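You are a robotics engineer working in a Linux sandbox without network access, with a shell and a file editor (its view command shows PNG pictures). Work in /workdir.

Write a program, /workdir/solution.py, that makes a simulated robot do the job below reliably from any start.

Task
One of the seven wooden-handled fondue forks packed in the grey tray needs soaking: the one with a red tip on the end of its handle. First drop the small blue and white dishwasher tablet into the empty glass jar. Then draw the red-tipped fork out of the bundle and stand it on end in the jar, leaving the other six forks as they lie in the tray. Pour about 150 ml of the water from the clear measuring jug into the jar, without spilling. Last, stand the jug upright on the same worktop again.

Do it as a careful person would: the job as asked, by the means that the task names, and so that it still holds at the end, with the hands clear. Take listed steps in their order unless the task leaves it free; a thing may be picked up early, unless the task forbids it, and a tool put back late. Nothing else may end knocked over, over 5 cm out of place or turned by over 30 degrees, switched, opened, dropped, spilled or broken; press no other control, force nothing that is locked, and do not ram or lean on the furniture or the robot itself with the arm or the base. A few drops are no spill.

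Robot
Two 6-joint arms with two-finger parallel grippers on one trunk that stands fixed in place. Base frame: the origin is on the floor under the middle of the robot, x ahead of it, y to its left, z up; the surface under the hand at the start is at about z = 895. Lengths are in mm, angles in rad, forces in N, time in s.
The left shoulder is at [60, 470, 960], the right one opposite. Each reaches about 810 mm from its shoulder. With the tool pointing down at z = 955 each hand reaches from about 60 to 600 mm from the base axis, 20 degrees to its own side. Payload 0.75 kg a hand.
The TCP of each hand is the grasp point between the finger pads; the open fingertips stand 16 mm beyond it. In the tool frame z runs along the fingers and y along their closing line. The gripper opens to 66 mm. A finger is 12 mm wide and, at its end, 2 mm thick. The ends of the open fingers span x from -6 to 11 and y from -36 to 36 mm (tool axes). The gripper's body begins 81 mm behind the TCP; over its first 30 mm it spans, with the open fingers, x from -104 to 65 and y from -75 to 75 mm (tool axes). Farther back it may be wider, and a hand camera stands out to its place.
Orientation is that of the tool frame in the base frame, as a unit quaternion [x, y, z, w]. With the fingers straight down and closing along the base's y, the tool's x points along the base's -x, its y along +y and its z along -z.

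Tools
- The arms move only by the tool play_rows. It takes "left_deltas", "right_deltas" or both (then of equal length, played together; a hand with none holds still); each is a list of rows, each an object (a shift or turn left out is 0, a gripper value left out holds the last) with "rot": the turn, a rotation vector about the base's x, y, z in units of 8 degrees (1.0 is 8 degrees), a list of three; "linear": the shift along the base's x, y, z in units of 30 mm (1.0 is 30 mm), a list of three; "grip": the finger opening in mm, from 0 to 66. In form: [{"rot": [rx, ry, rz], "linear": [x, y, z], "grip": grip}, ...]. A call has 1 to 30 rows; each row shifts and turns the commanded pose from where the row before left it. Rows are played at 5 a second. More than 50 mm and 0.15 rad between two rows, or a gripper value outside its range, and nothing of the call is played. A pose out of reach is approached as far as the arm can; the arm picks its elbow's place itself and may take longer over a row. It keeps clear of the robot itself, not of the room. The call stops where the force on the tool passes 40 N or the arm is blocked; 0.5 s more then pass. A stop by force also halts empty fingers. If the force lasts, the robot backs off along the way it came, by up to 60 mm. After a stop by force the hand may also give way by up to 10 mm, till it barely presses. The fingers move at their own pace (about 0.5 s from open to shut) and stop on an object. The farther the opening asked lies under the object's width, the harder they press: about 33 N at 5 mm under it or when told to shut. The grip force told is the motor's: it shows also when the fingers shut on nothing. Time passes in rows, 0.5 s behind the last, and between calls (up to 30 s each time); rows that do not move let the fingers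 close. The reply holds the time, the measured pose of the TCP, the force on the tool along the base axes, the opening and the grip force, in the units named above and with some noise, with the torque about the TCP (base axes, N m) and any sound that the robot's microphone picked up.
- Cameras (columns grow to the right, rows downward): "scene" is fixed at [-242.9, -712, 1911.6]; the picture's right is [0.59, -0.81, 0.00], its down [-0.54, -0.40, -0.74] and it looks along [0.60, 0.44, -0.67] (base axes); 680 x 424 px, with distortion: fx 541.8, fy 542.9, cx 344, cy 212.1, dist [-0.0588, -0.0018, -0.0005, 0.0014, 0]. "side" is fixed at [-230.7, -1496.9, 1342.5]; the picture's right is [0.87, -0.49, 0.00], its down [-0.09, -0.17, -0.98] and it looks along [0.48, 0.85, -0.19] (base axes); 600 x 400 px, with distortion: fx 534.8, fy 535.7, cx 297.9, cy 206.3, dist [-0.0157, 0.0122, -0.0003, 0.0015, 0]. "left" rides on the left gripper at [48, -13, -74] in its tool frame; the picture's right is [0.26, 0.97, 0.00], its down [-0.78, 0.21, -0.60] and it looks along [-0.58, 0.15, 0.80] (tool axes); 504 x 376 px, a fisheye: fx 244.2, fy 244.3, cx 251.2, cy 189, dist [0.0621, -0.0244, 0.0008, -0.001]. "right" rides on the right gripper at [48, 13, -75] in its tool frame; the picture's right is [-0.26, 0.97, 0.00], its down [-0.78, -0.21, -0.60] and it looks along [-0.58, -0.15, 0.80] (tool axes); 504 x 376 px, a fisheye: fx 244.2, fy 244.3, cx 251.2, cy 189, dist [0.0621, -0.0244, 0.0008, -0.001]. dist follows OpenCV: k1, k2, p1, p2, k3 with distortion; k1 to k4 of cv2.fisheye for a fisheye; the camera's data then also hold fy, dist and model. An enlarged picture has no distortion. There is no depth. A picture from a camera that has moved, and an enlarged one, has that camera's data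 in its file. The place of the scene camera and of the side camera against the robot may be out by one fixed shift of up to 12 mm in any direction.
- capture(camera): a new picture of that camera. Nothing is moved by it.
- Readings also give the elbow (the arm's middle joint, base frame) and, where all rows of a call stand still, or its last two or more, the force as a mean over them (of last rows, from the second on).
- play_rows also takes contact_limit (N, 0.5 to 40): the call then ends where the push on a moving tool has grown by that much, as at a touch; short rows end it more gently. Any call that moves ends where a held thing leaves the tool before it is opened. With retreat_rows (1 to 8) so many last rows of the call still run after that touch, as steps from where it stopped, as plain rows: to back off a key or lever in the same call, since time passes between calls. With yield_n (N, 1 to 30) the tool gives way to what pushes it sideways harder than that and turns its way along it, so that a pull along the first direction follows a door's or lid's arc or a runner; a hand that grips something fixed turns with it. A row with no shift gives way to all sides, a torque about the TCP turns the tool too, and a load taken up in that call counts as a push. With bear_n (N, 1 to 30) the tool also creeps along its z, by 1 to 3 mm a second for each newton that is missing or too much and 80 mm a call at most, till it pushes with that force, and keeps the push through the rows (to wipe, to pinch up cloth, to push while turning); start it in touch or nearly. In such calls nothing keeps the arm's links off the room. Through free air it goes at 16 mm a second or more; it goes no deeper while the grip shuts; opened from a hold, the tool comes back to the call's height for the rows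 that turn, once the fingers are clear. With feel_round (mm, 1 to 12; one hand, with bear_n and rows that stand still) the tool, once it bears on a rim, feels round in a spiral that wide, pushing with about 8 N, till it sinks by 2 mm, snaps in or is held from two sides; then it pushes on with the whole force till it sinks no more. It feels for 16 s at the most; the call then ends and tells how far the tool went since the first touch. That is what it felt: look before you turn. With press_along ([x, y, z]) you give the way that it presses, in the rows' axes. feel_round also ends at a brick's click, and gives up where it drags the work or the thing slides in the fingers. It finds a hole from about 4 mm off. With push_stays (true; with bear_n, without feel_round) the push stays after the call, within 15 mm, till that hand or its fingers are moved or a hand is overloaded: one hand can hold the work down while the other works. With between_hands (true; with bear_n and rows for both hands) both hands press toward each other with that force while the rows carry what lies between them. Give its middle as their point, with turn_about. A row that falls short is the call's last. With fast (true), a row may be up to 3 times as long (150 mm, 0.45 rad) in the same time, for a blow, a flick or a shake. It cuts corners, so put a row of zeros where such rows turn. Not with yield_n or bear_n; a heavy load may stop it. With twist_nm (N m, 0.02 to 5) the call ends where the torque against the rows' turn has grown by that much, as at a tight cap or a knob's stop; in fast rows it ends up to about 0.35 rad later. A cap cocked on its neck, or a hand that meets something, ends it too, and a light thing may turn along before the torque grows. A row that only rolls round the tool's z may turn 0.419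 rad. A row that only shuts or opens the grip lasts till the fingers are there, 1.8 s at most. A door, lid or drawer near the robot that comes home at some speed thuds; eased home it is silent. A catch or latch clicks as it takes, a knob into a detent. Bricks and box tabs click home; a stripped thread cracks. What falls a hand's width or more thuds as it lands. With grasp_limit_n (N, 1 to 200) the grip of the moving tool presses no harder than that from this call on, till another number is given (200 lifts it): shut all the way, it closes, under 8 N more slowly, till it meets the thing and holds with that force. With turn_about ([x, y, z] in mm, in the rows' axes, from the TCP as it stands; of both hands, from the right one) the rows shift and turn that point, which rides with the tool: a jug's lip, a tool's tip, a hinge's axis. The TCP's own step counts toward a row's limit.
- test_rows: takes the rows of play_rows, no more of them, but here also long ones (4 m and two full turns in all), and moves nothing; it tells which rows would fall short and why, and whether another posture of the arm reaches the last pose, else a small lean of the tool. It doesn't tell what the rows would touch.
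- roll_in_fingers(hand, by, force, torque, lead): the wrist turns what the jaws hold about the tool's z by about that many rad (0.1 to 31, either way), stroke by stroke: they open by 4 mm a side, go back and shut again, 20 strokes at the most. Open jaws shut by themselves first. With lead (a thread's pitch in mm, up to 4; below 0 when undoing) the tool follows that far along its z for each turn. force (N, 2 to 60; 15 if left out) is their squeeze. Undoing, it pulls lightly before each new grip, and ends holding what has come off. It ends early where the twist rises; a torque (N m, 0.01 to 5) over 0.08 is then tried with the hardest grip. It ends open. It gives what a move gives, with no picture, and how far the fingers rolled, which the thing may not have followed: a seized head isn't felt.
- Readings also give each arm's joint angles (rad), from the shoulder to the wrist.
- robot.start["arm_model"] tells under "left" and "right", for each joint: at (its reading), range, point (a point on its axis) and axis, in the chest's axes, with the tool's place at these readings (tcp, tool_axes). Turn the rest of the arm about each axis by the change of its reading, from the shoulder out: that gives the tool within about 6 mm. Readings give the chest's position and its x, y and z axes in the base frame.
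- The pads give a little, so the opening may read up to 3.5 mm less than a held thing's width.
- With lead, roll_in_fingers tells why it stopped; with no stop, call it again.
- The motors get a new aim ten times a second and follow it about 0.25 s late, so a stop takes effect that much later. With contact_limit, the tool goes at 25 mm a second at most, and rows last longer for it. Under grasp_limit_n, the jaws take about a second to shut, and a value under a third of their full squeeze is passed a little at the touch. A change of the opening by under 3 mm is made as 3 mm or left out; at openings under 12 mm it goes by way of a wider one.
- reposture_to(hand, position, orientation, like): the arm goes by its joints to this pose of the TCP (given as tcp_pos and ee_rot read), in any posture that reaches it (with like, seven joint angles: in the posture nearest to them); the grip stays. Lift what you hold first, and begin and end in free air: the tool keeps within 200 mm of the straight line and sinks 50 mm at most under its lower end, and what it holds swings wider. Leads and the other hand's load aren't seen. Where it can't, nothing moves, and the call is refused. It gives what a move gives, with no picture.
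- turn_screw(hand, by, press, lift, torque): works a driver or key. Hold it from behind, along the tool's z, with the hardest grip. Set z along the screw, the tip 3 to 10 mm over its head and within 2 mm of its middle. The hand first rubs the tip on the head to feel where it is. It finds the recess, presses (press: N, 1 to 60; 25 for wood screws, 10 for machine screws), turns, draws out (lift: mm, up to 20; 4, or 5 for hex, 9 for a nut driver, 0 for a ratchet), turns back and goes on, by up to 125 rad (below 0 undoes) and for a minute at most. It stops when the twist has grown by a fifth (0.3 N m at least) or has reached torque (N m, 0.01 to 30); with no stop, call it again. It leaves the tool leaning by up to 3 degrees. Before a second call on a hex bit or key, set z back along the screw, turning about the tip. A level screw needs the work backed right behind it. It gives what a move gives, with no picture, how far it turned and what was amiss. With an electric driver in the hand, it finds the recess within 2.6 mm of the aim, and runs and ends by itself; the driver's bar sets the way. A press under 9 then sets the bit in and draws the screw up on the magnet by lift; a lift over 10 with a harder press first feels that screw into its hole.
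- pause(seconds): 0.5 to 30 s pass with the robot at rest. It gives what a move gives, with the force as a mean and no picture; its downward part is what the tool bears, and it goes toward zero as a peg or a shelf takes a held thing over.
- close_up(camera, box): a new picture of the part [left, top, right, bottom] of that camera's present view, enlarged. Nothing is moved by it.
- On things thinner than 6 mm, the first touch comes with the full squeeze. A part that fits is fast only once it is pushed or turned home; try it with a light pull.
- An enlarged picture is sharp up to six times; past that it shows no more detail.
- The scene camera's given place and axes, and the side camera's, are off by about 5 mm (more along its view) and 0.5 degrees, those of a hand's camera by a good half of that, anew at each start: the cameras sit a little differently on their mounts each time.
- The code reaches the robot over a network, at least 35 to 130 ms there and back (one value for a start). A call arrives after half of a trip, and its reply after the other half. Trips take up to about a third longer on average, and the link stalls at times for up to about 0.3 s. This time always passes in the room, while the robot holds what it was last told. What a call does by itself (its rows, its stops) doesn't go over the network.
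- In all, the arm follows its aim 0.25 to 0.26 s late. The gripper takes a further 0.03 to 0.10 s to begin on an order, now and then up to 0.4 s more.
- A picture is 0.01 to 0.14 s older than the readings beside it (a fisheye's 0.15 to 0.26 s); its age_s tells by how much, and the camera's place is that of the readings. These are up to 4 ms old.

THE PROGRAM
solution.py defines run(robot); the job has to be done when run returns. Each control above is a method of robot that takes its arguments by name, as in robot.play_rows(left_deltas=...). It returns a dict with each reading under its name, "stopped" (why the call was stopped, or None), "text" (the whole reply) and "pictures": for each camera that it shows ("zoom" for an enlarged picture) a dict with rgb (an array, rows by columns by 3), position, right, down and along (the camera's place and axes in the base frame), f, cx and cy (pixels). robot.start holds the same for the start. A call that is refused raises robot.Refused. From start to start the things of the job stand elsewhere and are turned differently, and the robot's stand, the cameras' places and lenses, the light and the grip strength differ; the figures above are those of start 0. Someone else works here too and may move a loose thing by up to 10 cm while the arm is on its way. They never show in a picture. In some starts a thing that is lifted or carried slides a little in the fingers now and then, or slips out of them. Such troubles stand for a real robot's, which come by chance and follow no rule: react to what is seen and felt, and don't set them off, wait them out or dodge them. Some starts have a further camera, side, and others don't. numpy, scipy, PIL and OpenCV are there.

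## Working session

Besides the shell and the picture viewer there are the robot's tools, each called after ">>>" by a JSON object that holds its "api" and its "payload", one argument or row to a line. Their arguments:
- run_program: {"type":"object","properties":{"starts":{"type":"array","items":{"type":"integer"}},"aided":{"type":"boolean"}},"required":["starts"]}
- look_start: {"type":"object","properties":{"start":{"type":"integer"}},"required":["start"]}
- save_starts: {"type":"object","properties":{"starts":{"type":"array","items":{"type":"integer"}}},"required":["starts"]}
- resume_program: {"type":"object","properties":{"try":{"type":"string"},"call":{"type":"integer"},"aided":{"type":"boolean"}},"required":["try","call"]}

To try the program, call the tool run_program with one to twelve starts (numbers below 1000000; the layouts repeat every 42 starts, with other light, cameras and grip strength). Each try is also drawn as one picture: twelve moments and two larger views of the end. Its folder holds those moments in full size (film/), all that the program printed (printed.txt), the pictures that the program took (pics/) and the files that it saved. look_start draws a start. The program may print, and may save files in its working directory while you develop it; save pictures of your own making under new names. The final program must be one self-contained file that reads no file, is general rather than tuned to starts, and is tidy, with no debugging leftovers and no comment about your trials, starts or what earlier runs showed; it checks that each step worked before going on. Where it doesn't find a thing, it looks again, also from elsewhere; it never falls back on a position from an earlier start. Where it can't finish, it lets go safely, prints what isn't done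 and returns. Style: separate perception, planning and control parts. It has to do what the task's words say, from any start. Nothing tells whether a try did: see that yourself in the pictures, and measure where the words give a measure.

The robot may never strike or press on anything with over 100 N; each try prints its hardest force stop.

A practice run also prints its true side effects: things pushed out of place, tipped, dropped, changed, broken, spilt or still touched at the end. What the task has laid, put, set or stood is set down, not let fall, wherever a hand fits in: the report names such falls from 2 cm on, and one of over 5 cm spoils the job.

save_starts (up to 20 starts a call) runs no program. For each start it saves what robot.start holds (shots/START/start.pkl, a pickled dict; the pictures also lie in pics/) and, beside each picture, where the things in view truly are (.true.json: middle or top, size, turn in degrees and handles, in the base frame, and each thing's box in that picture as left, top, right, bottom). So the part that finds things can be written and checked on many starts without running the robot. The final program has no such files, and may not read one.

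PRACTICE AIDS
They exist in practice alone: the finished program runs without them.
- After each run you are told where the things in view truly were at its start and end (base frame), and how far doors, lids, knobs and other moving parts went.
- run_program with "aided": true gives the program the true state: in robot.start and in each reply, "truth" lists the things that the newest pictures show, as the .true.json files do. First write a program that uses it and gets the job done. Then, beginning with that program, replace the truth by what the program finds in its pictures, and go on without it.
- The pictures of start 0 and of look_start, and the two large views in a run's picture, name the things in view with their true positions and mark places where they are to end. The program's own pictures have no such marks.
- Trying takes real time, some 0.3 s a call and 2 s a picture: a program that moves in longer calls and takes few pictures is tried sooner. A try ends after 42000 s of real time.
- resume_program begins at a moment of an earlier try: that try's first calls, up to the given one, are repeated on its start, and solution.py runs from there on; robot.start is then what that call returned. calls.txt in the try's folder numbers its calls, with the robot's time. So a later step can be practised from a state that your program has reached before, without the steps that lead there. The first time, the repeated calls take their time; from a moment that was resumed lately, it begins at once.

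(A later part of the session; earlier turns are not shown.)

```bash
cd /workdir; cat parts/d_things.py
```

```text
# ======================================================================================
# Perception: the things of the job. A vessel's frame is at the middle of its foot, z upward,
# and the jug's spout lies along x. The tablet's is at its middle, z towards its blue face;
# the fork's is at its red tip, z towards the prongs.
# ======================================================================================

TABLET_SIZE = np.array([36.0, 26.0, 14.0])
JAR_HEIGHT, JAR_FLOOR, JAR_MOUTH = 125.0, 6.0, 35.0
JAR_PROFILE = np.array([(43, 2), (44, 10), (44, 97), (38, 110), (38, JAR_HEIGHT)])  # radius, height
JUG_HEIGHT = 140.0
JUG_PROFILE = np.array([(43, 1), (48, JUG_HEIGHT)])
JUG_HANDLE = np.array([(-52, 0, 118.7), (-73, 0, 117.5), (-83, 0, 114), (-88, 0, 105), (-87.3, 0, 87),
                       (-86.7, 0, 68), (-86, 0, 50), (-82, 0, 40), (-73, 0, 34.5), (-50, 0, 30)])
HANDLE_RADIUS = 6.2
FORK_LENGTH, FORK_HANDLE, FORK_RADIUS = 246.0, 100.0, 5.0
SURE = 0.95  # the evidence under an outline that shows a vessel is there


def standing(x, y, yaw=0.0, height=0.0):
    return pose(rotation(yaw * Z), on_top([x, y], height))


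def yaw_of(T):
    return np.arctan2(T[1, 0], T[0, 0])


def ring(radius, height, angles):
    return np.stack(np.broadcast_arrays(radius * np.cos(angles), radius * np.sin(angles), height), -1)


def facing_arc(eye, radius, height, half=70 * DEG, count=8):
    """The part of a level circle that faces the eye."""
    return strokes(ring(radius, height, np.arctan2(eye[1], eye[0]) + np.linspace(-half, half, count + 1)))


def vessel_outline(profile, eye):
    """Flanks, rim and foot of a round vessel, as seen from eye in its own frame."""
    heights = np.linspace(profile[0, 1] + 4, profile[-1, 1], 9)
    radii = np.interp(heights, profile[:, 1], profile[:, 0])
    bearing, aside = np.arctan2(eye[1], eye[0]), np.arccos(np.minimum(radii / np.hypot(*eye[:2]), 0.9))
    flanks = [strokes(ring(radii, heights, bearing + side * aside)) for side in (-1, 1)]
    return np.concatenate(flanks + [strokes(ring(*profile[-1], np.linspace(0.4, 2 * np.pi - 0.4, 19))),
                                    facing_arc(eye, *profile[0])])


def tube_outline(line, radius, eye):
    """The two flanks of a round bar along a line of points."""
    pieces = strokes(line)
    aside = radius * unit(np.cross(pieces[:, 1] - pieces[:, 0], pieces.mean(1) - eye))[:, None]
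    return np.concatenate([pieces + aside, pieces - aside])


def jar_outline(eye):
    return vessel_outline(JAR_PROFILE, eye)


def jug_body_outline(eye):
    return vessel_outline(JUG_PROFILE, eye)


def jug_outline(eye):
    return np.concatenate([jug_body_outline(eye), tube_outline(JUG_HANDLE, HANDLE_RADIUS, eye)])


def tablet_outline(eye):
    """The tablet's border, and the seam between its two colours."""
    half, lines = TABLET_SIZE / 2 - 0.4, []
    for along, a, b in ((X, Y, Z), (Y, Z, X), (Z, X, Y)):
        corners = np.array([a + b, a - b, b - a, -a - b]) * half
        aside = unit(corners - eye) @ np.cross(along, eye)
        lines += [(corners[np.argmin(aside)], along), (corners[np.argmax(aside)], along)]
    lines += [(np.sign(eye) * half * X, Y), (np.sign(eye) * half * Y, X)]
    return np.concatenate([strokes(middle + np.outer(np.linspace(-0.8, 0.8, 3), along * half)) for middle, along in lines])


def fork_outline(eye):
    across = unit(np.cross(Z, eye)) * FORK_RADIUS * 0.7
    ends = [[[*across[:2], z], [*-across[:2], z]] for z in (0.0, 10.0)]
    return np.concatenate([tube_outline(np.outer(np.linspace(2, FORK_HANDLE - 5, 9), Z), FORK_RADIUS, eye), ends])


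def fit_thing(shape, T, cameras, shift, turn, reaches, depth=3.0, about=(0, 0, 0)):
    """Refine a thing's pose, doubtful by shift (mm) and turn (rad) along the base's axes; also the evidence."""
    spread = np.r_[np.broadcast_to(shift, 3), np.broadcast_to(turn, 3)].astype(float)
    free, pivot = spread > 0, pose(p=about)

    def moved(numbers):
        six = np.zeros(6)
        six[free] = numbers
        return nudged(T @ pivot, six) @ inverse(pivot)

    def outline(numbers, camera):
        P = moved(numbers)
        return apply(P, shape(apply(inverse(P), camera.position)))

    cameras = [c for c in cameras if c.shows(outline(0 * spread[free], c).mean(1)).mean() > 0.3]
    if not cameras:
        return T, 0.0
    numbers, evidence = fit_outline(outline, cameras, 0 * spread[free], spread[free], reaches, depth)
    return moved(numbers), float(np.mean(np.sort(evidence)[::-1][:len(evidence) // 2 + 1]))


def grid(low, high, step):
    return np.stack(np.meshgrid(*[np.arange(a, b, step) for a, b in zip(low, high)]), -1).reshape(-1, 2)


def peaks(points, scores, apart, count):
    """The best points, no two of them near each other."""
    chosen = []
    while len(chosen) < count and len(points):
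        chosen.append(points[np.argmax(scores)])
        far = np.linalg.norm(points - chosen[-1], axis=1) > apart
        points, scores = points[far], scores[far]
    return chosen


def veiled_places(covers, places, count):
    """Those of some places where something round, pale and of a jar's size dims the worktop's speckle."""
    turn = np.r_[np.linspace(-90, 90, 7), [-90, 90] * 3, np.linspace(90, 270, 7)] * DEG
    height = np.r_[np.zeros(7), np.repeat([30, 60, 90], 2), np.full(7, 120)]
    scores = np.zeros(len(places))
    for cover in covers:
        eye = cover.eye
        angles = np.arctan2(eye[1] - places[:, 1], eye[0] - places[:, 0])[:, None] + turn

        def behind(layer, radius):
            points = on_top(places)[:, None] + ring(radius, height, angles)
            ground = eye + (points - eye) * ((eye[2] - TOP) / np.maximum(eye[2] - points[..., 2], 1))[..., None]
            return sample(np.pad(layer[1:-1, 1:-1].astype(np.float32), 1), (ground[..., :2] - MAP_FROM)[..., ::-1])

        inside = behind(cover.bare, 32) + behind(cover.bare, 12)
        scores += (behind(cover.bare, 57) * behind(cover.veiled, 32) - 0.5 * inside).sum(1)
    return peaks(places[scores > 0], scores[scores > 0], 50, count)


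def handle_evidence(camera, jugs):
    """For each of some poses of the jug in one place: how well a pale bar with two edges shows where its handle would be."""
    eye = apply(inverse(jugs[0]), camera.position)
    wall = apply(jugs[0], np.concatenate([facing_arc(eye, 46, height).mean(1) for height in (80, 100, 120)]))
    if camera.shows(wall).sum() < 4:
        return np.zeros(len(jugs))
    pale = np.median(sample(camera.rgb, camera.project(wall[camera.shows(wall)])), 0)
    flanks = np.array([apply(T, tube_outline(JUG_HANDLE, HANDLE_RADIUS, apply(inverse(T), camera.position))) for T in jugs])
    scale = camera.focal[0] / np.linalg.norm(eye - 70 * Z)
    edges = edge_evidence(camera, camera.project(flanks.reshape(-1, 2, 3)), np.linspace(-2, 2, 7) * scale, max(4 * scale, 2.5))[0]
    edges = np.minimum(np.sqrt(np.maximum(edges.max(1), 0)), 1.2).reshape(len(jugs), 2, -1).min(1)
    pieces = strokes(JUG_HANDLE)
    bar = np.array([apply(T, np.linspace(pieces[:, 0], pieces[:, 1], 7, axis=1)[:, 1:-1]) for T in jugs])
    colour = sample(camera.rgb, camera.project(bar)) / pale
    milky = np.clip((colour.min(-1) - np.ptp(colour, axis=-1) - 0.55) / 0.2, -1, 1).mean(-1)
    shown = camera.shows(bar.mean(2).reshape(-1, 3)).reshape(milky.shape)
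    return (milky * np.where(milky > 0, edges, 0.5) * shown).mean(1)


def vessel_fits(shape, places, cameras):
    """(evidence, pose) of a round vessel fitted at each place, the best first."""
    fits = [fit_thing(shape, standing(*xy), cameras, (8, 8, 0), 0, (16, 6, 3))[::-1] for xy in places]
    return sorted(fits, key=lambda fit: -fit[0])


def with_handle(body, cameras):
    """The jug's whole pose, given that of its round body."""
    jugs = [standing(*body[:2, 3], yaw) for yaw in np.arange(0, 360, 4) * DEG]
    T = jugs[np.argmax(np.sum([handle_evidence(camera, jugs) for camera in cameras], 0))]
    return fit_thing(jug_outline, T, cameras, (2, 2, 0), (0, 0, 0.1), (5, 2))[0]


def find_vessels(cameras, covers):
    """The jar and the jug, anywhere on the worktop; None for both if one is missing."""
    places = veiled_places(covers, grid([250, -430], [720, 340], 6), 5)
    pairs = [(min(a, b), a + b, jar, jug) for a, jar in vessel_fits(jar_outline, places, cameras)
             for b, jug in vessel_fits(jug_body_outline, places, cameras) if np.linalg.norm(jar[:2, 3] - jug[:2, 3]) > 80]
    weaker, _, jar, jug = max(pairs, key=lambda pair: pair[1], default=(0, 0, None, None))
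    return (jar, with_handle(jug, cameras)) if weaker > SURE else (None, None)


def refind_vessel(shape, last, other, cameras):
    """A vessel that stood at last and may have been moved a hand's width, though not onto the other; or None."""
    evidence, T = vessel_fits(shape, [last[:2, 3]], cameras)[0]
    print("      refind", round(evidence, 2), (T[:2, 3] - last[:2, 3]).round(1).tolist())  #DBG
    if evidence < SURE + 0.1:
        places = last[:2, 3] + grid([-126, -126], [127, 127], 6)
        places = places[np.linalg.norm(places - other[:2, 3], axis=1) > 80]
        fits = vessel_fits(shape, veiled_places(map(Cover, cameras), places, 3), cameras)
        print("         others", [(round(e, 2), (T[:2, 3] - last[:2, 3]).round(1).tolist()) for e, T in fits[:2]])  #DBG
        if fits and fits[0][0] > evidence + 0.1:
            evidence, T = fits[0]
    return T if evidence > SURE - 0.1 else None


def held_jug(expected, tool, cameras):
    """The jug in the fingers, where it may have slid or swung round; or None. A large change has to be seen clearly."""
    def fit(start):
        T, evidence = fit_thing(jug_outline, start, cameras, 2.5, 0.08, (10, 5, 2), about=apply(inverse(expected), tool[:3, 3]))
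        change = difference(inverse(T) @ tool, inverse(expected) @ tool)
        return evidence - np.linalg.norm(change[:3]) / 300 - np.linalg.norm(change[3:]) / 4, T

    fits = [fit(expected)]
    if fits[0][0] < SURE:
        for swivel, swing in grid([-30, -30], [31, 31], 15) * DEG:
            T = turned(expected, swing * tool[:3, 1], tool[:3, 3])
            fits += [fit(turned(T @ pose(p=-slide * Z), swivel * T[:3, 2], tool[:3, 3])) for slide in (0, 18)]
    score, T = max(fits, key=lambda fit: fit[0])
    print("      held", round(score, 2), len(fits), (difference(inverse(expected) @ T, np.eye(4)) * [1, 1, 1, 57, 57, 57]).round().astype(int), "tilt", round(np.arccos(T[2, 2]) / DEG, 1))  #DBG
    return T if score > SURE - 0.12 else None


def patches(mask):
    """The pixels of each connected part of a mask."""
    _, labels, stats, _ = cv2.connectedComponentsWithStats(mask.astype(np.uint8))
    return [np.argwhere(labels == label)[:, ::-1] for label in np.flatnonzero(stats[1:, cv2.CC_STAT_AREA] >= 6) + 1]


def sightings(camera, mask, least, most):
    """(eye, ray) towards each patch of a mask on the worktop with an area between least and most (mm2)."""
    found = []
    for pixels in patches(mask):
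        point = camera.on_level(pixels, TOP + 20).mean(0)
        area = len(pixels) * (np.linalg.norm(point - camera.position) / camera.focal[0]) ** 2
        if least < area < most and camera.sees(pixels).all() and np.all(np.abs(point[:2] - [450, -50]) < [330, 560]):
            found.append((camera.position, unit(point - camera.position)))
    return found


def meeting(sights, heights, within, allowed=lambda points: True):
    """The allowed point, at one of some heights over the worktop, in which most lines of sight meet; None unless two do."""
    if len(sights) < 2:
        return None
    eyes, rays = np.swapaxes(sights, 0, 1)
    points = eyes + rays * ((TOP + np.array(heights)[:, None] - eyes[:, 2]) / rays[:, 2])[..., None]
    misses = np.linalg.norm(np.cross(points[:, :, None] - eyes, rays), axis=-1)
    votes = np.maximum(1 - (misses / within) ** 2, 0) * np.asarray(allowed(points))[..., None]
    level, seed = np.unravel_index(np.argmax(votes.sum(-1)), points.shape[:2])
    return np.average(points[level], 0, votes[level, seed]) if votes[level, seed].sum() > 1.3 else None


def channels(camera):
    return np.moveaxis(blur(camera.rgb, 0.7) + 8, -1, 0)


def blue_mask(camera):
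    r, g, b = channels(camera)
    return (b > 1.3 * r) & (g > 1.12 * r) & (b > g) & (g > 0.6 * b) & (b > 70)


def tablet_likeness(tablets, cameras):
    """For each of many poses, from 0 to 1: how well the tablet's blue and white show in the pictures."""
    steps = (-0.8, -0.27, 0.27, 0.8)
    spots = np.array([np.roll([side, u, v], k) for k in range(3) for side in (-1, 1) for u in steps for v in steps])
    normals = np.trunc(spots)
    areas, blue = TABLET_SIZE.prod() / (np.abs(normals) @ TABLET_SIZE), spots[:, 2] > 0
    points = np.einsum("nij,mj->nmi", tablets[:, :3, :3], spots * TABLET_SIZE / 2) + tablets[:, None, :3, 3]
    normals, matched, shown = np.einsum("nij,mj->nmi", tablets[:, :3, :3], normals), 0, 1e-9
    for camera in cameras:
        if camera.shows(tablets[:1, :3, 3])[0]:
            colours = np.dstack([blue_mask(camera), np.clip((channels(camera).min(0) - 125) / 40, 0, 1)]).astype(np.float32)
            seen = sample(colours, camera.project(points))
            weights = np.maximum(normals @ unit(camera.position - tablets[0, :3, 3]), 0) * areas
            matched, shown = matched + weights * np.where(blue, seen[..., 0], seen[..., 1] * (1 - seen[..., 0])), shown + weights
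    return sum(share * (matched * part).sum(-1) / (shown * part).sum(-1) for share, part in ((0.65, blue), (0.35, ~blue)))


def find_tablet(cameras, jar):
    """The tablet outside the jar, on any of its faces, on the worktop or on something low; or None."""
    sights = [sight for camera in cameras for sight in sightings(camera, blue_mask(camera), 110, 1700)]
    sights = [(eye, ray) for eye, ray in sights if np.linalg.norm(np.cross(apply(jar, 14 * Z) - eye, ray)) > 33]
    middle = meeting(sights, np.arange(4, 56, 3), 22)
    if middle is None:
        return None
    fits = []
    for turn, size in ((0 * X, 14), (np.pi * X, 14), (np.pi / 2 * X, 26), (np.pi / 2 * Y, 36)):
        tablets = np.array([standing(*xy, yaw, max(middle[2] - TOP + up, size / 2)) @ pose(rotation(turn)) for up in (-60, -2)
                            for xy in middle[:2] + grid([-12, -12], [13, 13], 4) for yaw in np.arange(0, 360 if size > 14 else 180, 15) * DEG])
        for group in np.split(tablets, 2):
            T = group[np.argmax(tablet_likeness(group, cameras))]
            raised = T[2, 3] - TOP > size / 2 + 1
            T = fit_thing(tablet_outline, T, cameras, (3, 3, 3 * raised), (0.15 * raised, 0.15 * raised, 0.2), (4, 2, 1.5), 2.0)[0]
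            fits.append((tablet_likeness(T[None], cameras)[0] - 0.05 * raised, T))
    likeness, T = max(fits, key=lambda fit: fit[0])
    print("      tablet likeness", [round(float(fit[0]), 2) for fit in fits], (T[:3, 3] - TOP * Z).round())  #DBG
    return T if likeness > 0.45 else None


def refind_tablet(last, cameras):
    """The tablet from near by; None if it no longer lies where it did."""
    tablets = np.array([shifted(last, [*xy, 0]) for xy in grid([-16, -16], [17, 17], 2)])
    T = tablets[np.argmax(tablet_likeness(tablets, cameras))]
    T = fit_thing(tablet_outline, T, cameras, (3, 3, 0), (0, 0, 0.2), (4, 2, 1.5), 2.0)[0]
    print("      tablet again", tablet_likeness(T[None], cameras).round(2))  #DBG
    return T if tablet_likeness(T[None], cameras)[0] > 0.5 and apart(T, last) < 14 else None


def tablet_in(jar, cameras):
    """Where on the jar's floor the tablet lies, either side up, in the jar's frame; or None."""
    places = grid([-22, -22], [23, 23], 2)
    places = np.pad(places[np.linalg.norm(places, axis=1) < 23], ((0, 0), (0, 1)))
    turn = np.arange(8) * np.pi / 4
    lump = np.concatenate([ring(11, JAR_FLOOR + 3, turn), ring(11, JAR_FLOOR + 12, turn), ring(4, JAR_FLOOR + 8, turn)])
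    shares = []
    for camera in cameras:
        pixels = camera.project(apply(jar, places[:, None] + lump))
        if camera.sees(pixels).all():
            colour = blur(camera.rgb, 1.5 * camera.focal[0] / np.linalg.norm(jar[:3, 3] - camera.position)) + 8
            floor = camera.project(apply(jar, ring(36, np.array([[10], [25]]), np.arange(24) * np.pi / 12)))
            seen = sample(colour, pixels) / np.median(sample(colour, floor), (0, 1))
            shares.append((((seen[..., 2] > 1.2 * seen[..., 0]) & (seen[..., 2] > 1)) | (seen.min(-1) > 1.22)).mean(1))
    print("      tablet shares", [round(float(s.max()), 2) for s in shares])  #DBG
    showing = [share for share in shares if share.max() > 0.7]
    if 2 * len(showing) <= len(shares):
        return None
    share = np.mean(showing, 0)
    return places[share > share.max() - 0.05].mean(0)


def red_mask(camera):
    r, g, b = channels(camera)
    return (r > 1.75 * g) & (b > 0.8 * g) & (r > 60)


def red_misses(camera, tips):
    """How far each of some points lies from the nearest line of sight to something small and red."""
    sight = tips - camera.position
    misses = np.full(len(tips), np.inf)
    for pixels in patches(red_mask(camera)):
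        area = len(pixels) * (np.linalg.norm(sight, axis=1) / camera.focal[0]) ** 2
        miss = np.linalg.norm(np.cross(sight, camera.rays(pixels.mean(0))), axis=1)
        misses = np.where((area > 15) & (area < 300), np.minimum(misses, miss), misses)
    return misses


def find_fork(cameras, last=None):
    """The red-tipped fork where it lies, or None. With its last pose, one point of view is enough."""
    sights = [sight for camera in cameras for sight in sightings(camera, red_mask(camera), 25, 300)]
    tip = meeting(sights, np.arange(4, 60.0) if last is None else [apply(last, 4.5 * Z)[2] - TOP + 1], 8)
    if tip is None:
        return None
    slopes = np.arange(-15, 16, 2.5) * DEG if last is None else np.arcsin(last[2:3, 2])
    yaws = np.arange(0, 360, 1.5) * DEG
    ways = np.array([ring(np.cos(slope), np.sin(slope), yaws) for slope in slopes if tip[2] + 200 * np.sin(slope) > TOP - 8])
    lines = tip + ways[..., None, :] * np.arange(10, FORK_HANDLE - 10, 2)[:, None]
    wood = 0
    for camera in cameras:
        r, _, b = channels(camera)
        pixels = camera.project(lines)
        wood = wood + ((sample(r / b, pixels) > 1.3) & camera.sees(pixels)).mean(-1)
    way = ways.reshape(-1, 3)[np.argmax(ndimage.gaussian_filter1d(wood, 1.5, mode="wrap"))]
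    T = pose(tool_axes(way, Z), tip - 4.5 * way - Z)
    return fit_thing(fork_outline, T, cameras, (2, 2, 1), (0.03, 0.03, 0.03) if last is None else (0.01, 0.01, 0.03), (3, 1.5), 2.0)[0]


def held_fork(expected, cameras):
    """The fork in the fingers, where it may have slid or swivelled a little; None if its red tip is not there."""
    slides = np.arange(-30, 31.0)
    misses = np.min([red_misses(camera, apply(expected, np.outer(slides + 4.5, Z))) for camera in cameras[:2]], 0)
    if misses.min() > 6:
        return None
    T = expected @ pose(p=slides[np.argmin(misses)] * Z)
    return fit_thing(fork_outline, T, cameras, 2, 0.06, (6, 3, 1.5), 2.0, about=FORK_HANDLE / 2 * Z)[0]


def leaning_fork(yaw, lean):
    """The fork in the jar's frame, with its prongs on the floor and its stem on the rim."""
    up = np.sin(lean) * heading(yaw) + np.cos(lean) * Z
    prongs = (JAR_MOUTH - 2) * heading(yaw) + JAR_HEIGHT * Z - up * (JAR_HEIGHT - JAR_FLOOR) / up[2]
    return pose(tool_axes(-up, heading(yaw + np.pi / 2)), prongs + FORK_LENGTH * up)


def standing_fork(jar, cameras):
    """How the fork leans in the jar, in the jar's frame; None unless two pictures show its red tip up there."""
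    forks = np.array([leaning_fork(yaw, lean) for yaw, lean in grid([0, 2], [360, 35], 3) * DEG])
    tips = apply(jar, forks[:, :3, 3] + 4.5 * forks[:, :3, 2])
    votes = np.sum([np.maximum(1 - (red_misses(camera, tips) / 25) ** 2, 0) for camera in cameras], 0)
    print("      standing votes", votes.max().round(2), len(cameras))  #DBG
    return forks[np.argmax(votes)] if votes.max() > 1.2 else None
```

```bash
cd /workdir; cat parts/p_job.py
```

```text
# ======================================================================================
# Control: the job, step by step
# ======================================================================================

WANTED, SHORTFALL = 150.0, 22.0  # ml to pour, and by how much less is still about that
ATTEMPTS = 6
MOVED = 12.0  # a thing farther than this from where it was seen has been moved


class Load:
    """What a hand holds: the tool in its frame, the opening that lets it go, where it may be set down, and its shape."""

    def __init__(self, arm, grasp, opening, place, body):
        self.arm, self.opening, self.place, self.body = arm, opening, place, body
        self.grasp = self.first_grasp = grasp

    @property
    def pose(self):
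        return self.arm.pose @ inverse(self.grasp)

    @property
    def held(self):
        """Its shape in the tool's frame."""
        return placed(inverse(self.grasp), self.body)


def need(value, trouble):
    if value is None:
        raise Trouble(trouble)
    return value


class Job:
    def __init__(self, robot):
        self.arms = [Arm(robot, side) for side in ("right", "left")]
        self.eyes = Eyes(robot, self.arms)
        self.scene = self.load = None
        self.tablet_dropped = False
        self.home = None  # where the jug stood before it was first lifted
        self.full = self.water = None  # ml in the jug, before any pouring and now
        self.levels, self.pours = [], 0  # the water levels seen since the last pouring, and how many pourings there were
        self.last_looks = []  # pictures of the last step's outcome
        self.chosen = None  # the arm and the grasp of the present attempt

    # ---- moving

    @staticmethod
    def go(arm, route, speed, turn_speed, grip=None):
        """Follow a free way. The joints' friction can pass for a push, so after one stop it goes on slowly."""
        trouble = f"the {arm.side} arm finds no free way"
        try:
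            arm.follow(need(route(), trouble), speed, turn_speed, grip)
        except Stopped as stop:
            print("Going on slowly:", stop)  #DBG
            arm.follow(need(route(), trouble), speed / 3, turn_speed / 3, grip)

    def travel(self, arm, goal, opening, held=NO_BALLS, grip=None):
        """Go to joint angles or a pose."""
        q, space = goal if goal.ndim == 1 else arm.kinematics.solve(goal), self.scene.space(arm, opening, held)
        if np.isnan(q).any() or space.clearance(arm.q[None])[0] < -5:
            raise Trouble(f"the {arm.side} arm cannot set out")
        self.go(arm, lambda: space.joint_route(arm.q, q), *((120, 0.45) if arm.holding else (180, 0.55)), grip)

    def park(self, arm):
        q = Eyes.posture(arm, *Eyes.PARK)
        if np.abs(q - arm.q).max() > 0.1:
            self.travel(arm, q, arm.opening)
        if arm.opening < 60:
            arm.grip(66)

    def carry_jug(self, goal):
        load = self.load
        self.go(load.arm, lambda: carrying_route(self.scene, load.arm, load.grasp, load.pose, goal), 80, 0.35)

    def pick_up(self, load, least, most):
        """Shut the fingers and lift; the opening has to stay between least and most."""
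        arm, start = load.arm, load.arm.pose
        if not least < arm.grip(0) < most:
            print("      missed", arm.opening)  #DBG
            self.back_off(arm, load.opening, start)
            raise Trouble("the fingers missed their hold")
        self.load, arm.holding, arm.burdened = load, True, load.body is JUG_BALLS
        seq = [arm.opening]  #DBG
        for height, speed in ((22, 30), (CARRY_HEIGHT, 60)):
            arm.straight(shifted(start, height * Z), speed)
            seq.append(arm.opening); height > 30 and print("      opening", seq)  #DBG
            if not least < arm.opening < most:
                print("      opening", seq)  #DBG
                self.lower(start @ inverse(load.grasp))
                raise Trouble("the hold did not bear")

    def let_go(self, opening):
        arm, self.load = self.load.arm, None
        arm.holding = arm.burdened = False
        arm.grip(opening)

    def back_off(self, arm, opening, T):
        """Open the fingers and draw them out from round a thing, by way of the pose in which they lie free of it."""
        arm.grip(opening)
        arm.settle(T, 3, 3)
        arm.straight(withdrawn(T, 30), speed=40)
        arm.settle(withdrawn(T, 65), 8)

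    def lower(self, place):
        """Bring the load down on a place under it, let go and back off."""
        load, arm = self.load, self.load.arm
        short = arm.creep(place @ load.grasp, -Z, 7, 8)
        print("   put down", place[:2, 3].round(), round(short, 1))  #DBG
        self.let_go(load.opening)
        slid = np.clip(arm.pose[2, 3] - (place @ load.first_grasp)[2, 3], 0, 25 * (load.body is JUG_BALLS))
        self.back_off(arm, load.opening, shifted(arm.pose, -slid * Z))

    def put_down(self):
        """Set what is held on its place, or the jug near it, and back off."""
        scene, load, arm, place = self.scene, self.load, self.load.arm, self.load.place
        self.park(scene.other(arm))
        if load.body is JUG_BALLS:
            place = plan_setting_down(scene, arm, load.grasp, load.opening, place)
            if place is None:
                load.grasp = load.first_grasp
                place = need(plan_setting_down(scene, arm, load.grasp, load.opening, load.place), "there is no room for the jug")
            scene.jug = place
            self.carry_jug(shifted(place, CARRY_HEIGHT * Z))
        else:
            self.travel(arm, shifted(place, CARRY_HEIGHT * Z) @ load.grasp, arm.opening, load.held)
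        arm.straight(shifted(place, 25 * Z) @ load.grasp)
        arm.settle(shifted(place, 25 * Z) @ load.grasp, 3, 2)
        self.lower(place)

    def recover(self):
        """From wherever a step broke off: get the hands clear, put down what is held, and park."""
        for arm in self.arms:
            arm.holding = False
            arm.wait(0.5)
            load = self.load if self.load and self.load.arm is arm else None
            if load and arm.opening < arm.EMPTY:
                self.let_go(arm.opening)
                load = None
            space = self.scene.space(arm, arm.opening, load.held if load else NO_BALLS, without=["other arm"] + ["jug"] * arm.burdened)
            for _ in range(6):
                if space.clearance(arm.q[None])[0] > 8 or ease(arm.kinematics, arm.q) < 0.05:
                    break
                arm.straight(shifted(arm.pose, 30 * Z) if load else withdrawn(arm.pose, 30), speed=40)
        if self.load:
            self.put_down()
        for arm in self.arms:
            self.park(arm)

    # ---- looking

    def take_in(self, cameras):
        """Make the scene anew from pictures of the whole worktop; tells what is not to be seen, if anything."""
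        covers = [Cover(camera) for camera in cameras]
        jar, jug = find_vessels(cameras, covers)
        if jar is None:
            return "the jar or the jug"
        tablet = None if self.tablet_dropped else find_tablet(cameras, beside=jar)
        scene = self.scene = Scene(self.arms, *covered_cells(covers, Room.CELL), tablet, find_fork(cameras), jar, jug)
        scene.tablet_in_jar, scene.fork_in_jar = tablet_in(jar, cameras), standing_fork(jar, cameras)
        self.tablet_dropped = self.tablet_dropped or (tablet is None and scene.tablet_in_jar is not None)
        self.levels += jug_levels(jug, cameras)
        self.water = jug_volume(np.median(self.levels)) if self.levels else self.water
        print("   found", [None if T is None else T[:2, 3].round().tolist() for T in (scene.tablet, scene.fork, jar, jug)], round(yaw_of(jug) / DEG), "in jar", scene.tablet_in_jar is not None, scene.fork_in_jar is not None, "water", self.water and round(self.water))  #DBG
        missing = {"the tablet": tablet is None and not self.tablet_dropped, "the water": self.water is None,
                   "the red-tipped fork": scene.fork is None and scene.fork_in_jar is None}
        return next((name for name, lost in missing.items() if lost), None)

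    def tour(self, places):
        """The pictures that both hands take from those of some places that are free."""
        cameras = []
        for arm in self.arms:
            for place in places:
                q = Eyes.posture(arm, *place)
                if self.scene is None:
                    arm.follow([q])
                elif self.scene.space(arm, 66).clearance(q[None])[0] > 25:
                    self.travel(arm, q, 66)
                cameras += self.eyes.from_hand(arm)
            if self.scene is None:
                arm.follow([Eyes.posture(arm, *place) for place in (Eyes.SURVEY[0], Eyes.PARK)])
            self.park(arm)
        return cameras

    def look_over(self):
        """Find all things, from above and with both hands; where one is missing, from further places too."""
        if self.scene is None:
            cameras = self.eyes.survey()
        else:
            for arm in self.arms:
                self.park(arm)
            cameras = self.eyes.whole_worktop() + self.tour(Eyes.SURVEY)
        cameras, self.last_looks = cameras + self.last_looks, []
        missing = self.take_in(cameras) and self.take_in(cameras + self.tour(Eyes.FURTHER))
        if missing:
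            raise Trouble(f"{missing} is nowhere to be seen")

    def post(self, worker, poses, held, sights, across=None):
        """Bring the free hand to where it can watch the worker at the jar; returns its arm."""
        q = need(plan_post(self.scene, worker, poses, held, sights, across), "the jar cannot be watched from anywhere")
        self.travel(self.scene.other(worker), q, 66)
        return self.scene.other(worker)

    def look_at_jar(self, watcher):
        """Find the jar anew; tells how far it is from where it was thought to be."""
        scene, last = self.scene, self.scene.jar
        centre = apply(last, 65 * Z)
        cameras = self.eyes.from_hand(watcher, centre, 100) + self.eyes.from_above(centre, 190)
        scene.jar = need(refind_vessel(jar_outline, last, scene.jug, cameras), "the jar is not to be seen")
        return apart(scene.jar, last)

    # ---- the tablet

    def take_tablet(self):
        tablet = self.scene.tablet
        arm, grasp, width = need(plan_tablet(self.scene), "the tablet is out of reach")
        self.chosen = arm, grasp
        self.travel(arm, shifted(tablet @ grasp, 90 * Z), width + 16, grip=width + 16)
        arm.straight(backed(tablet @ grasp, 60))
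        for back in (24, 0):
            seen = find_tablet(self.eyes.from_hand(arm, tablet[:3, 3], 50), near=tablet)
            if seen is None:
                raise Moved("tablet")
            print("   tablet", arm.side, width, (seen - tablet)[:2, 3].round(1))  #DBG
            tablet = standing(*seen[:2, 3], yaw_of(tablet) + wrap(2 * (yaw_of(seen) - yaw_of(tablet))) / 2)
            G = backed(tablet @ grasp, back)
            arm.creep(G, G[:3, 2], 12)
        self.pick_up(Load(arm, grasp, width + 16, tablet, TABLET_BALLS), width - 5, width + 5)

    def drop_tablet(self):
        self.take_tablet()
        scene, arm, held = self.scene, self.load.arm, balls([PAD], 22)
        for _ in range(ATTEMPTS):
            self.park(scene.other(arm))
            R = need(plan_drop(scene, arm), "the jar is out of reach")
            poses = drop_poses(scene.jar, R)
            self.travel(arm, poses[0], arm.opening, held)
            watcher = self.post(arm, poses, held, poses[:, :3, 3])
            if self.look_at_jar(watcher) > MOVED:
                continue
            over, inside = drop_poses(scene.jar, R)
            arm.creep(inside, -Z, 20, 3)
            if self.look_at_jar(watcher) < 8:
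                self.let_go(arm.opening + 9)
                arm.straight(over)
                self.last_looks = self.eyes.from_hand(watcher, apply(scene.jar, 30 * Z), 70)[-1:]
                return
            arm.straight(over)
        raise Trouble("the jar does not stay in its place")

    # ---- the fork

    def take_fork(self, holds):
        fork = self.scene.fork
        arm, grasp = self.chosen = need(plan_fork(self.scene, holds), "the fork is out of reach")
        self.travel(arm, fork_poses(fork, grasp)[0], FORK_OPENING, grip=FORK_OPENING)
        for stage in ("over", "down", "shut"):
            seen = find_fork(self.eyes.from_hand(arm, apply(fork, 40 * Z), 60))
            if seen is None or apart(seen, fork) > (MOVED if stage == "over" else 5):
                raise Moved("fork")
            print("   fork", stage, arm.side, round(np.arccos(grasp[2, 2]) / DEG), (difference(arm.pose, seen @ grasp)[:3] @ seen[:3, :3]).round(1), round(apart(seen, fork), 1)) if stage == "shut" else None  #DBG
            fork = seen
            _, over, G = fork_poses(fork, grasp)
            if stage == "over":
                arm.straight(shifted(over, 14 * Z), speed=40)
                arm.creep(over, -Z, 7, 1.2)
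            elif stage == "down" and arm.creep(G, -Z, 5, 1.5) > 4:
                raise Trouble("the fingers do not get between the forks")
        self.pick_up(Load(arm, grasp, FORK_OPENING, fork, FORK_BALLS), 5, 13)

    def grasp_of_fork(self, arm, grasp, watcher):
        """How the hand holds the fork now."""
        fork = arm.pose @ inverse(grasp)
        cameras = self.eyes.from_hand(arm, apply(fork, 45 * Z), 60, trim=False)
        cameras += self.eyes.from_hand(watcher, apply(fork, 60 * Z), 80)
        seen = need(held_fork(fork, cameras), "the red tip is not to be seen in the fingers")
        print("   held", (apply(inverse(fork) @ seen, [[0, 0, 0], [0, 0, FORK_LENGTH]]) - [[0, 0, 0], [0, 0, FORK_LENGTH]]).round(1).tolist())  #DBG
        return inverse(seen) @ arm.pose

    def stand_fork(self):
        scene = self.scene
        holds = footholds(foreseen_direction(scene), scene.tablet_in_jar)
        self.take_fork(holds)
        arm, grasp = self.load.arm, self.load.grasp
        for _ in range(ATTEMPTS):
            self.park(scene.other(arm))
            score, poses = plan_standing(scene, arm, grasp, holds)
            if not np.isfinite(score):
                raise Trouble("the fork cannot be brought over the jar")
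            held, last, forks = placed(inverse(grasp), FORK_BALLS), scene.jar, poses[:4] @ inverse(grasp)
            self.travel(arm, poses[0], 10, held)
            sights = np.concatenate([apply(fork, np.outer([0, 50, 100], Z)) for fork in forks[[0, 3]]])
            watcher = self.post(arm, poses, held, sights)
            grasp = self.grasp_of_fork(arm, grasp, watcher)
            if self.look_at_jar(watcher) < MOVED:
                break
        else:
            raise Trouble("the jar does not stay in its place")
        entry, mouth, middle, down = [shifted(fork, (scene.jar - last)[:3, 3]) @ grasp for fork in forks]
        arm.settle(entry, 2.5)
        arm.straight(mouth, speed=40)
        arm.straight(middle, speed=40)
        arm.settle(middle, 3, 2)
        arm.straight(shifted(down, 12 * Z), speed=30)
        arm.creep(down, -Z, 6, 2.5)
        print("   down", difference(arm.pose, down)[:3].round(1), "prongs", (apply(arm.pose @ inverse(grasp), FORK_LENGTH * Z) - scene.jar[:3, 3]).round(1))  #DBG
        self.let_go(FORK_OPENING)
        scene.fork_in_jar = inverse(scene.jar) @ down @ inverse(grasp)
        arm.grip(44)
        arm.straight(backed(down, 45), speed=40)
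        self.park(arm)
        self.last_looks = self.eyes.from_hand(watcher)

    # ---- the jug

    def take_jug(self, arm, grasp, opening, place):
        scene, self.chosen = self.scene, (arm, grasp)
        G, centre = scene.jug @ grasp, apply(scene.jug, [-25, 0, 70])
        self.travel(arm, withdrawn(G, 65), opening, grip=opening)
        for back, goal in ((65, 30), (30, 0)):
            cameras = self.eyes.from_hand(arm, centre, 100, trim=False) + self.eyes.from_above(centre, 170)
            seen = refind_vessel(jug_body_outline, scene.jug, scene.jar, cameras)
            if seen is None or apart(seen, scene.jug) > MOVED:
                scene.jug = scene.jug if seen is None else with_handle(seen, cameras)
                arm.straight(withdrawn(G, 65), speed=40)
                raise Moved("jug")
            arm.creep(withdrawn(G, goal), unit((withdrawn(G, goal) - withdrawn(G, back))[:3, 3]), 12, 2)
        self.pick_up(Load(arm, grasp, opening, place, JUG_BALLS), *((5.5, 13) if by_handle(grasp) else (2.8, 9)))
        self.load.grasp = sagged(grasp)

    def look_at_jug(self, watcher):
        """Find how the jug lies in the fingers now; tells whether it was seen there, and not swung round."""
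        load, centre = self.load, apply(self.load.pose, [-20, 0, 70])
        cameras = self.eyes.from_hand(watcher, centre, 105, trim=watcher is not load.arm)[-1:] + self.eyes.from_above(centre, 130)
        seen = held_jug(load.pose, load.arm.pose, cameras)
        if seen is not None:
            load.grasp = inverse(seen) @ load.arm.pose
        return seen is not None and np.linalg.norm(difference(load.grasp, load.first_grasp)[3:]) < 22 * DEG

    def tip(self, direction, tilt, turn_speed):
        """Turn the jug about its lip to a tilt."""
        arm, now = self.load.arm, np.arccos(self.load.pose[2, 2])
        tilts = np.linspace(now, tilt, int(abs(tilt - now) / 0.05) + 2)[1:]
        arm.follow(arm.joints_along([pouring_pose(self.scene.jar, direction, t) @ self.load.grasp for t in tilts]), 150, turn_speed)

    def pour(self, direction):
        """One brisk dip, to the tilt at which the jug keeps just what is to stay in it."""
        scene, load, arm = self.scene, self.load, self.load.arm
        full = self.full or self.water
        ready, end = brim_tilt(self.water) - 8 * DEG, brim_tilt(full - WANTED) + 2.5 * DEG
        self.carry_jug(pouring_pose(scene.jar, direction, 0))
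        jugs = np.array([pouring_pose(scene.jar, direction, tilt * DEG) for tilt in (0, 30, 55, 70, 88)])
        sights = apply(jugs[2], [(48, 0, 140), (-48, 0, 140), (43, 0, 0), (-43, 0, 0), (45, 0, 70), (-45, 0, 70)])
        watcher = self.post(arm, jugs @ load.grasp, load.held, sights, direction)
        try:
            for tilt in (0, 30 * DEG, ready - 8 * DEG, ready):
                if tilt:
                    self.tip(direction, tilt, 0.3)
                if tilt in (0, ready) and self.look_at_jar(watcher) > MOVED:
                    raise Moved("jar")
                if not self.look_at_jug(watcher):
                    raise Trouble("the jug does not lie in the fingers as it should")
                arm.settle(pouring_pose(scene.jar, direction, tilt) @ load.grasp, 2.5)
            if np.linalg.norm(apply(load.pose, JUG_LIP) - apply(pouring_pose(scene.jar, direction, ready), JUG_LIP)) > 9:
                raise Trouble("the jug's lip does not come over the jar")
            print("   water %.0f ready %.1f end %.1f [%d]" % (self.water, ready / DEG, end / DEG, len(self.eyes.robot.log)))  #DBG
            self.full, self.water, self.levels, self.pours = full, full - WANTED, [], self.pours + 1
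            self.tip(direction, end, 0.3)
            arm.wait(2)
            print("   read tilt %.1f" % (np.arccos(load.pose[2, 2]) / DEG), "lip", (apply(load.pose, JUG_LIP) - apply(scene.jar, JAR_HEIGHT * Z)).round(1))  #DBG
            self.tip(direction, ready, 0.5)
        finally:
            self.tip(direction, 0, 0.4)
        self.look_at_jug(watcher)
        self.eyes.from_hand(watcher, apply(scene.jar, 30 * Z), 65)  #DBG

    def fill_jar(self):
        """Pour, or else first set the jug where its handle can be taken from the side."""
        scene = self.scene
        self.home = scene.jug if self.home is None else self.home
        pourers = find_pourers(scene)
        plan = plan_pour(scene, pourers, 1.0)
        restaging = None if plan else plan_restaging(scene, pourers)
        if restaging is not None:
            print("   restage", restaging[0].side, restaging[1][:3, 3].round(), restaging[3][:2, 3].round(), round(yaw_of(restaging[3]) / DEG))  #DBG
            self.take_jug(*restaging)
            self.look_at_jug(self.load.arm)
        else:
            arm, grasp, direction = need(plan or plan_pour(scene, pourers, 0.0), "the jug is out of reach")
            print("   pour", arm.side, grasp[:3, 3].round(), round(direction / DEG))  #DBG
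            self.take_jug(arm, grasp, HANDLE_OPENING, self.home)
            self.look_at_jug(arm)
            self.pour(direction)
        self.put_down()

    # ---- the whole

    def still_to_do(self):
        """The steps whose outcome has not been seen, in their order, each with its words."""
        steps = [(self.tablet_dropped, self.drop_tablet, "dropping the tablet into the jar"),
                 (self.scene and self.scene.fork_in_jar is not None, self.stand_fork, "standing the fork in the jar"),
                 (self.pours > 1 or (self.pours and self.full - self.water > WANTED - SHORTFALL), self.fill_jar, "pouring the water")]
        return [(step, words) for done, step, words in steps if not done]

    def carry_out(self):
        """After each step, and after each mishap, look at everything and go on from what is seen."""
        tried, failures = Counter(), defaultdict(list)
        self.look_over()
        while self.still_to_do():
            step, words = self.still_to_do()[0]
            tried[words] += 1
            if tried[words] > ATTEMPTS:
                raise Trouble(f"{words} did not succeed")
            print("==", step.__name__, "[%d]" % len(self.eyes.robot.log))  #DBG
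            self.scene.failures, self.chosen = failures[words], None
            try:
                step()
            except Trouble as mishap:
                print(f"While {words}: {mishap}.")
                print("   at [%d]" % len(self.eyes.robot.log))  #DBG
                if self.chosen and not isinstance(mishap, Moved):
                    failures[words].append(self.chosen)
                self.recover()
            self.look_over()


def run(robot):
    job = Job(robot)
    try:
        job.carry_out()
        print(f"Done: the tablet and the fork are in the jar, with about {job.full - job.water:.0f} ml of water.")
    except (Trouble, robot.Refused) as trouble:
        undone = [words for _, words in job.still_to_do()]
        print(f"Given up: {trouble}. Not done: {'; '.join(undone) or 'the last check'}.")
        try:
            if job.scene:
                job.recover()
        except (Trouble, robot.Refused) as trouble:
            print(f"The hands could not be cleared either: {trouble}.")
```

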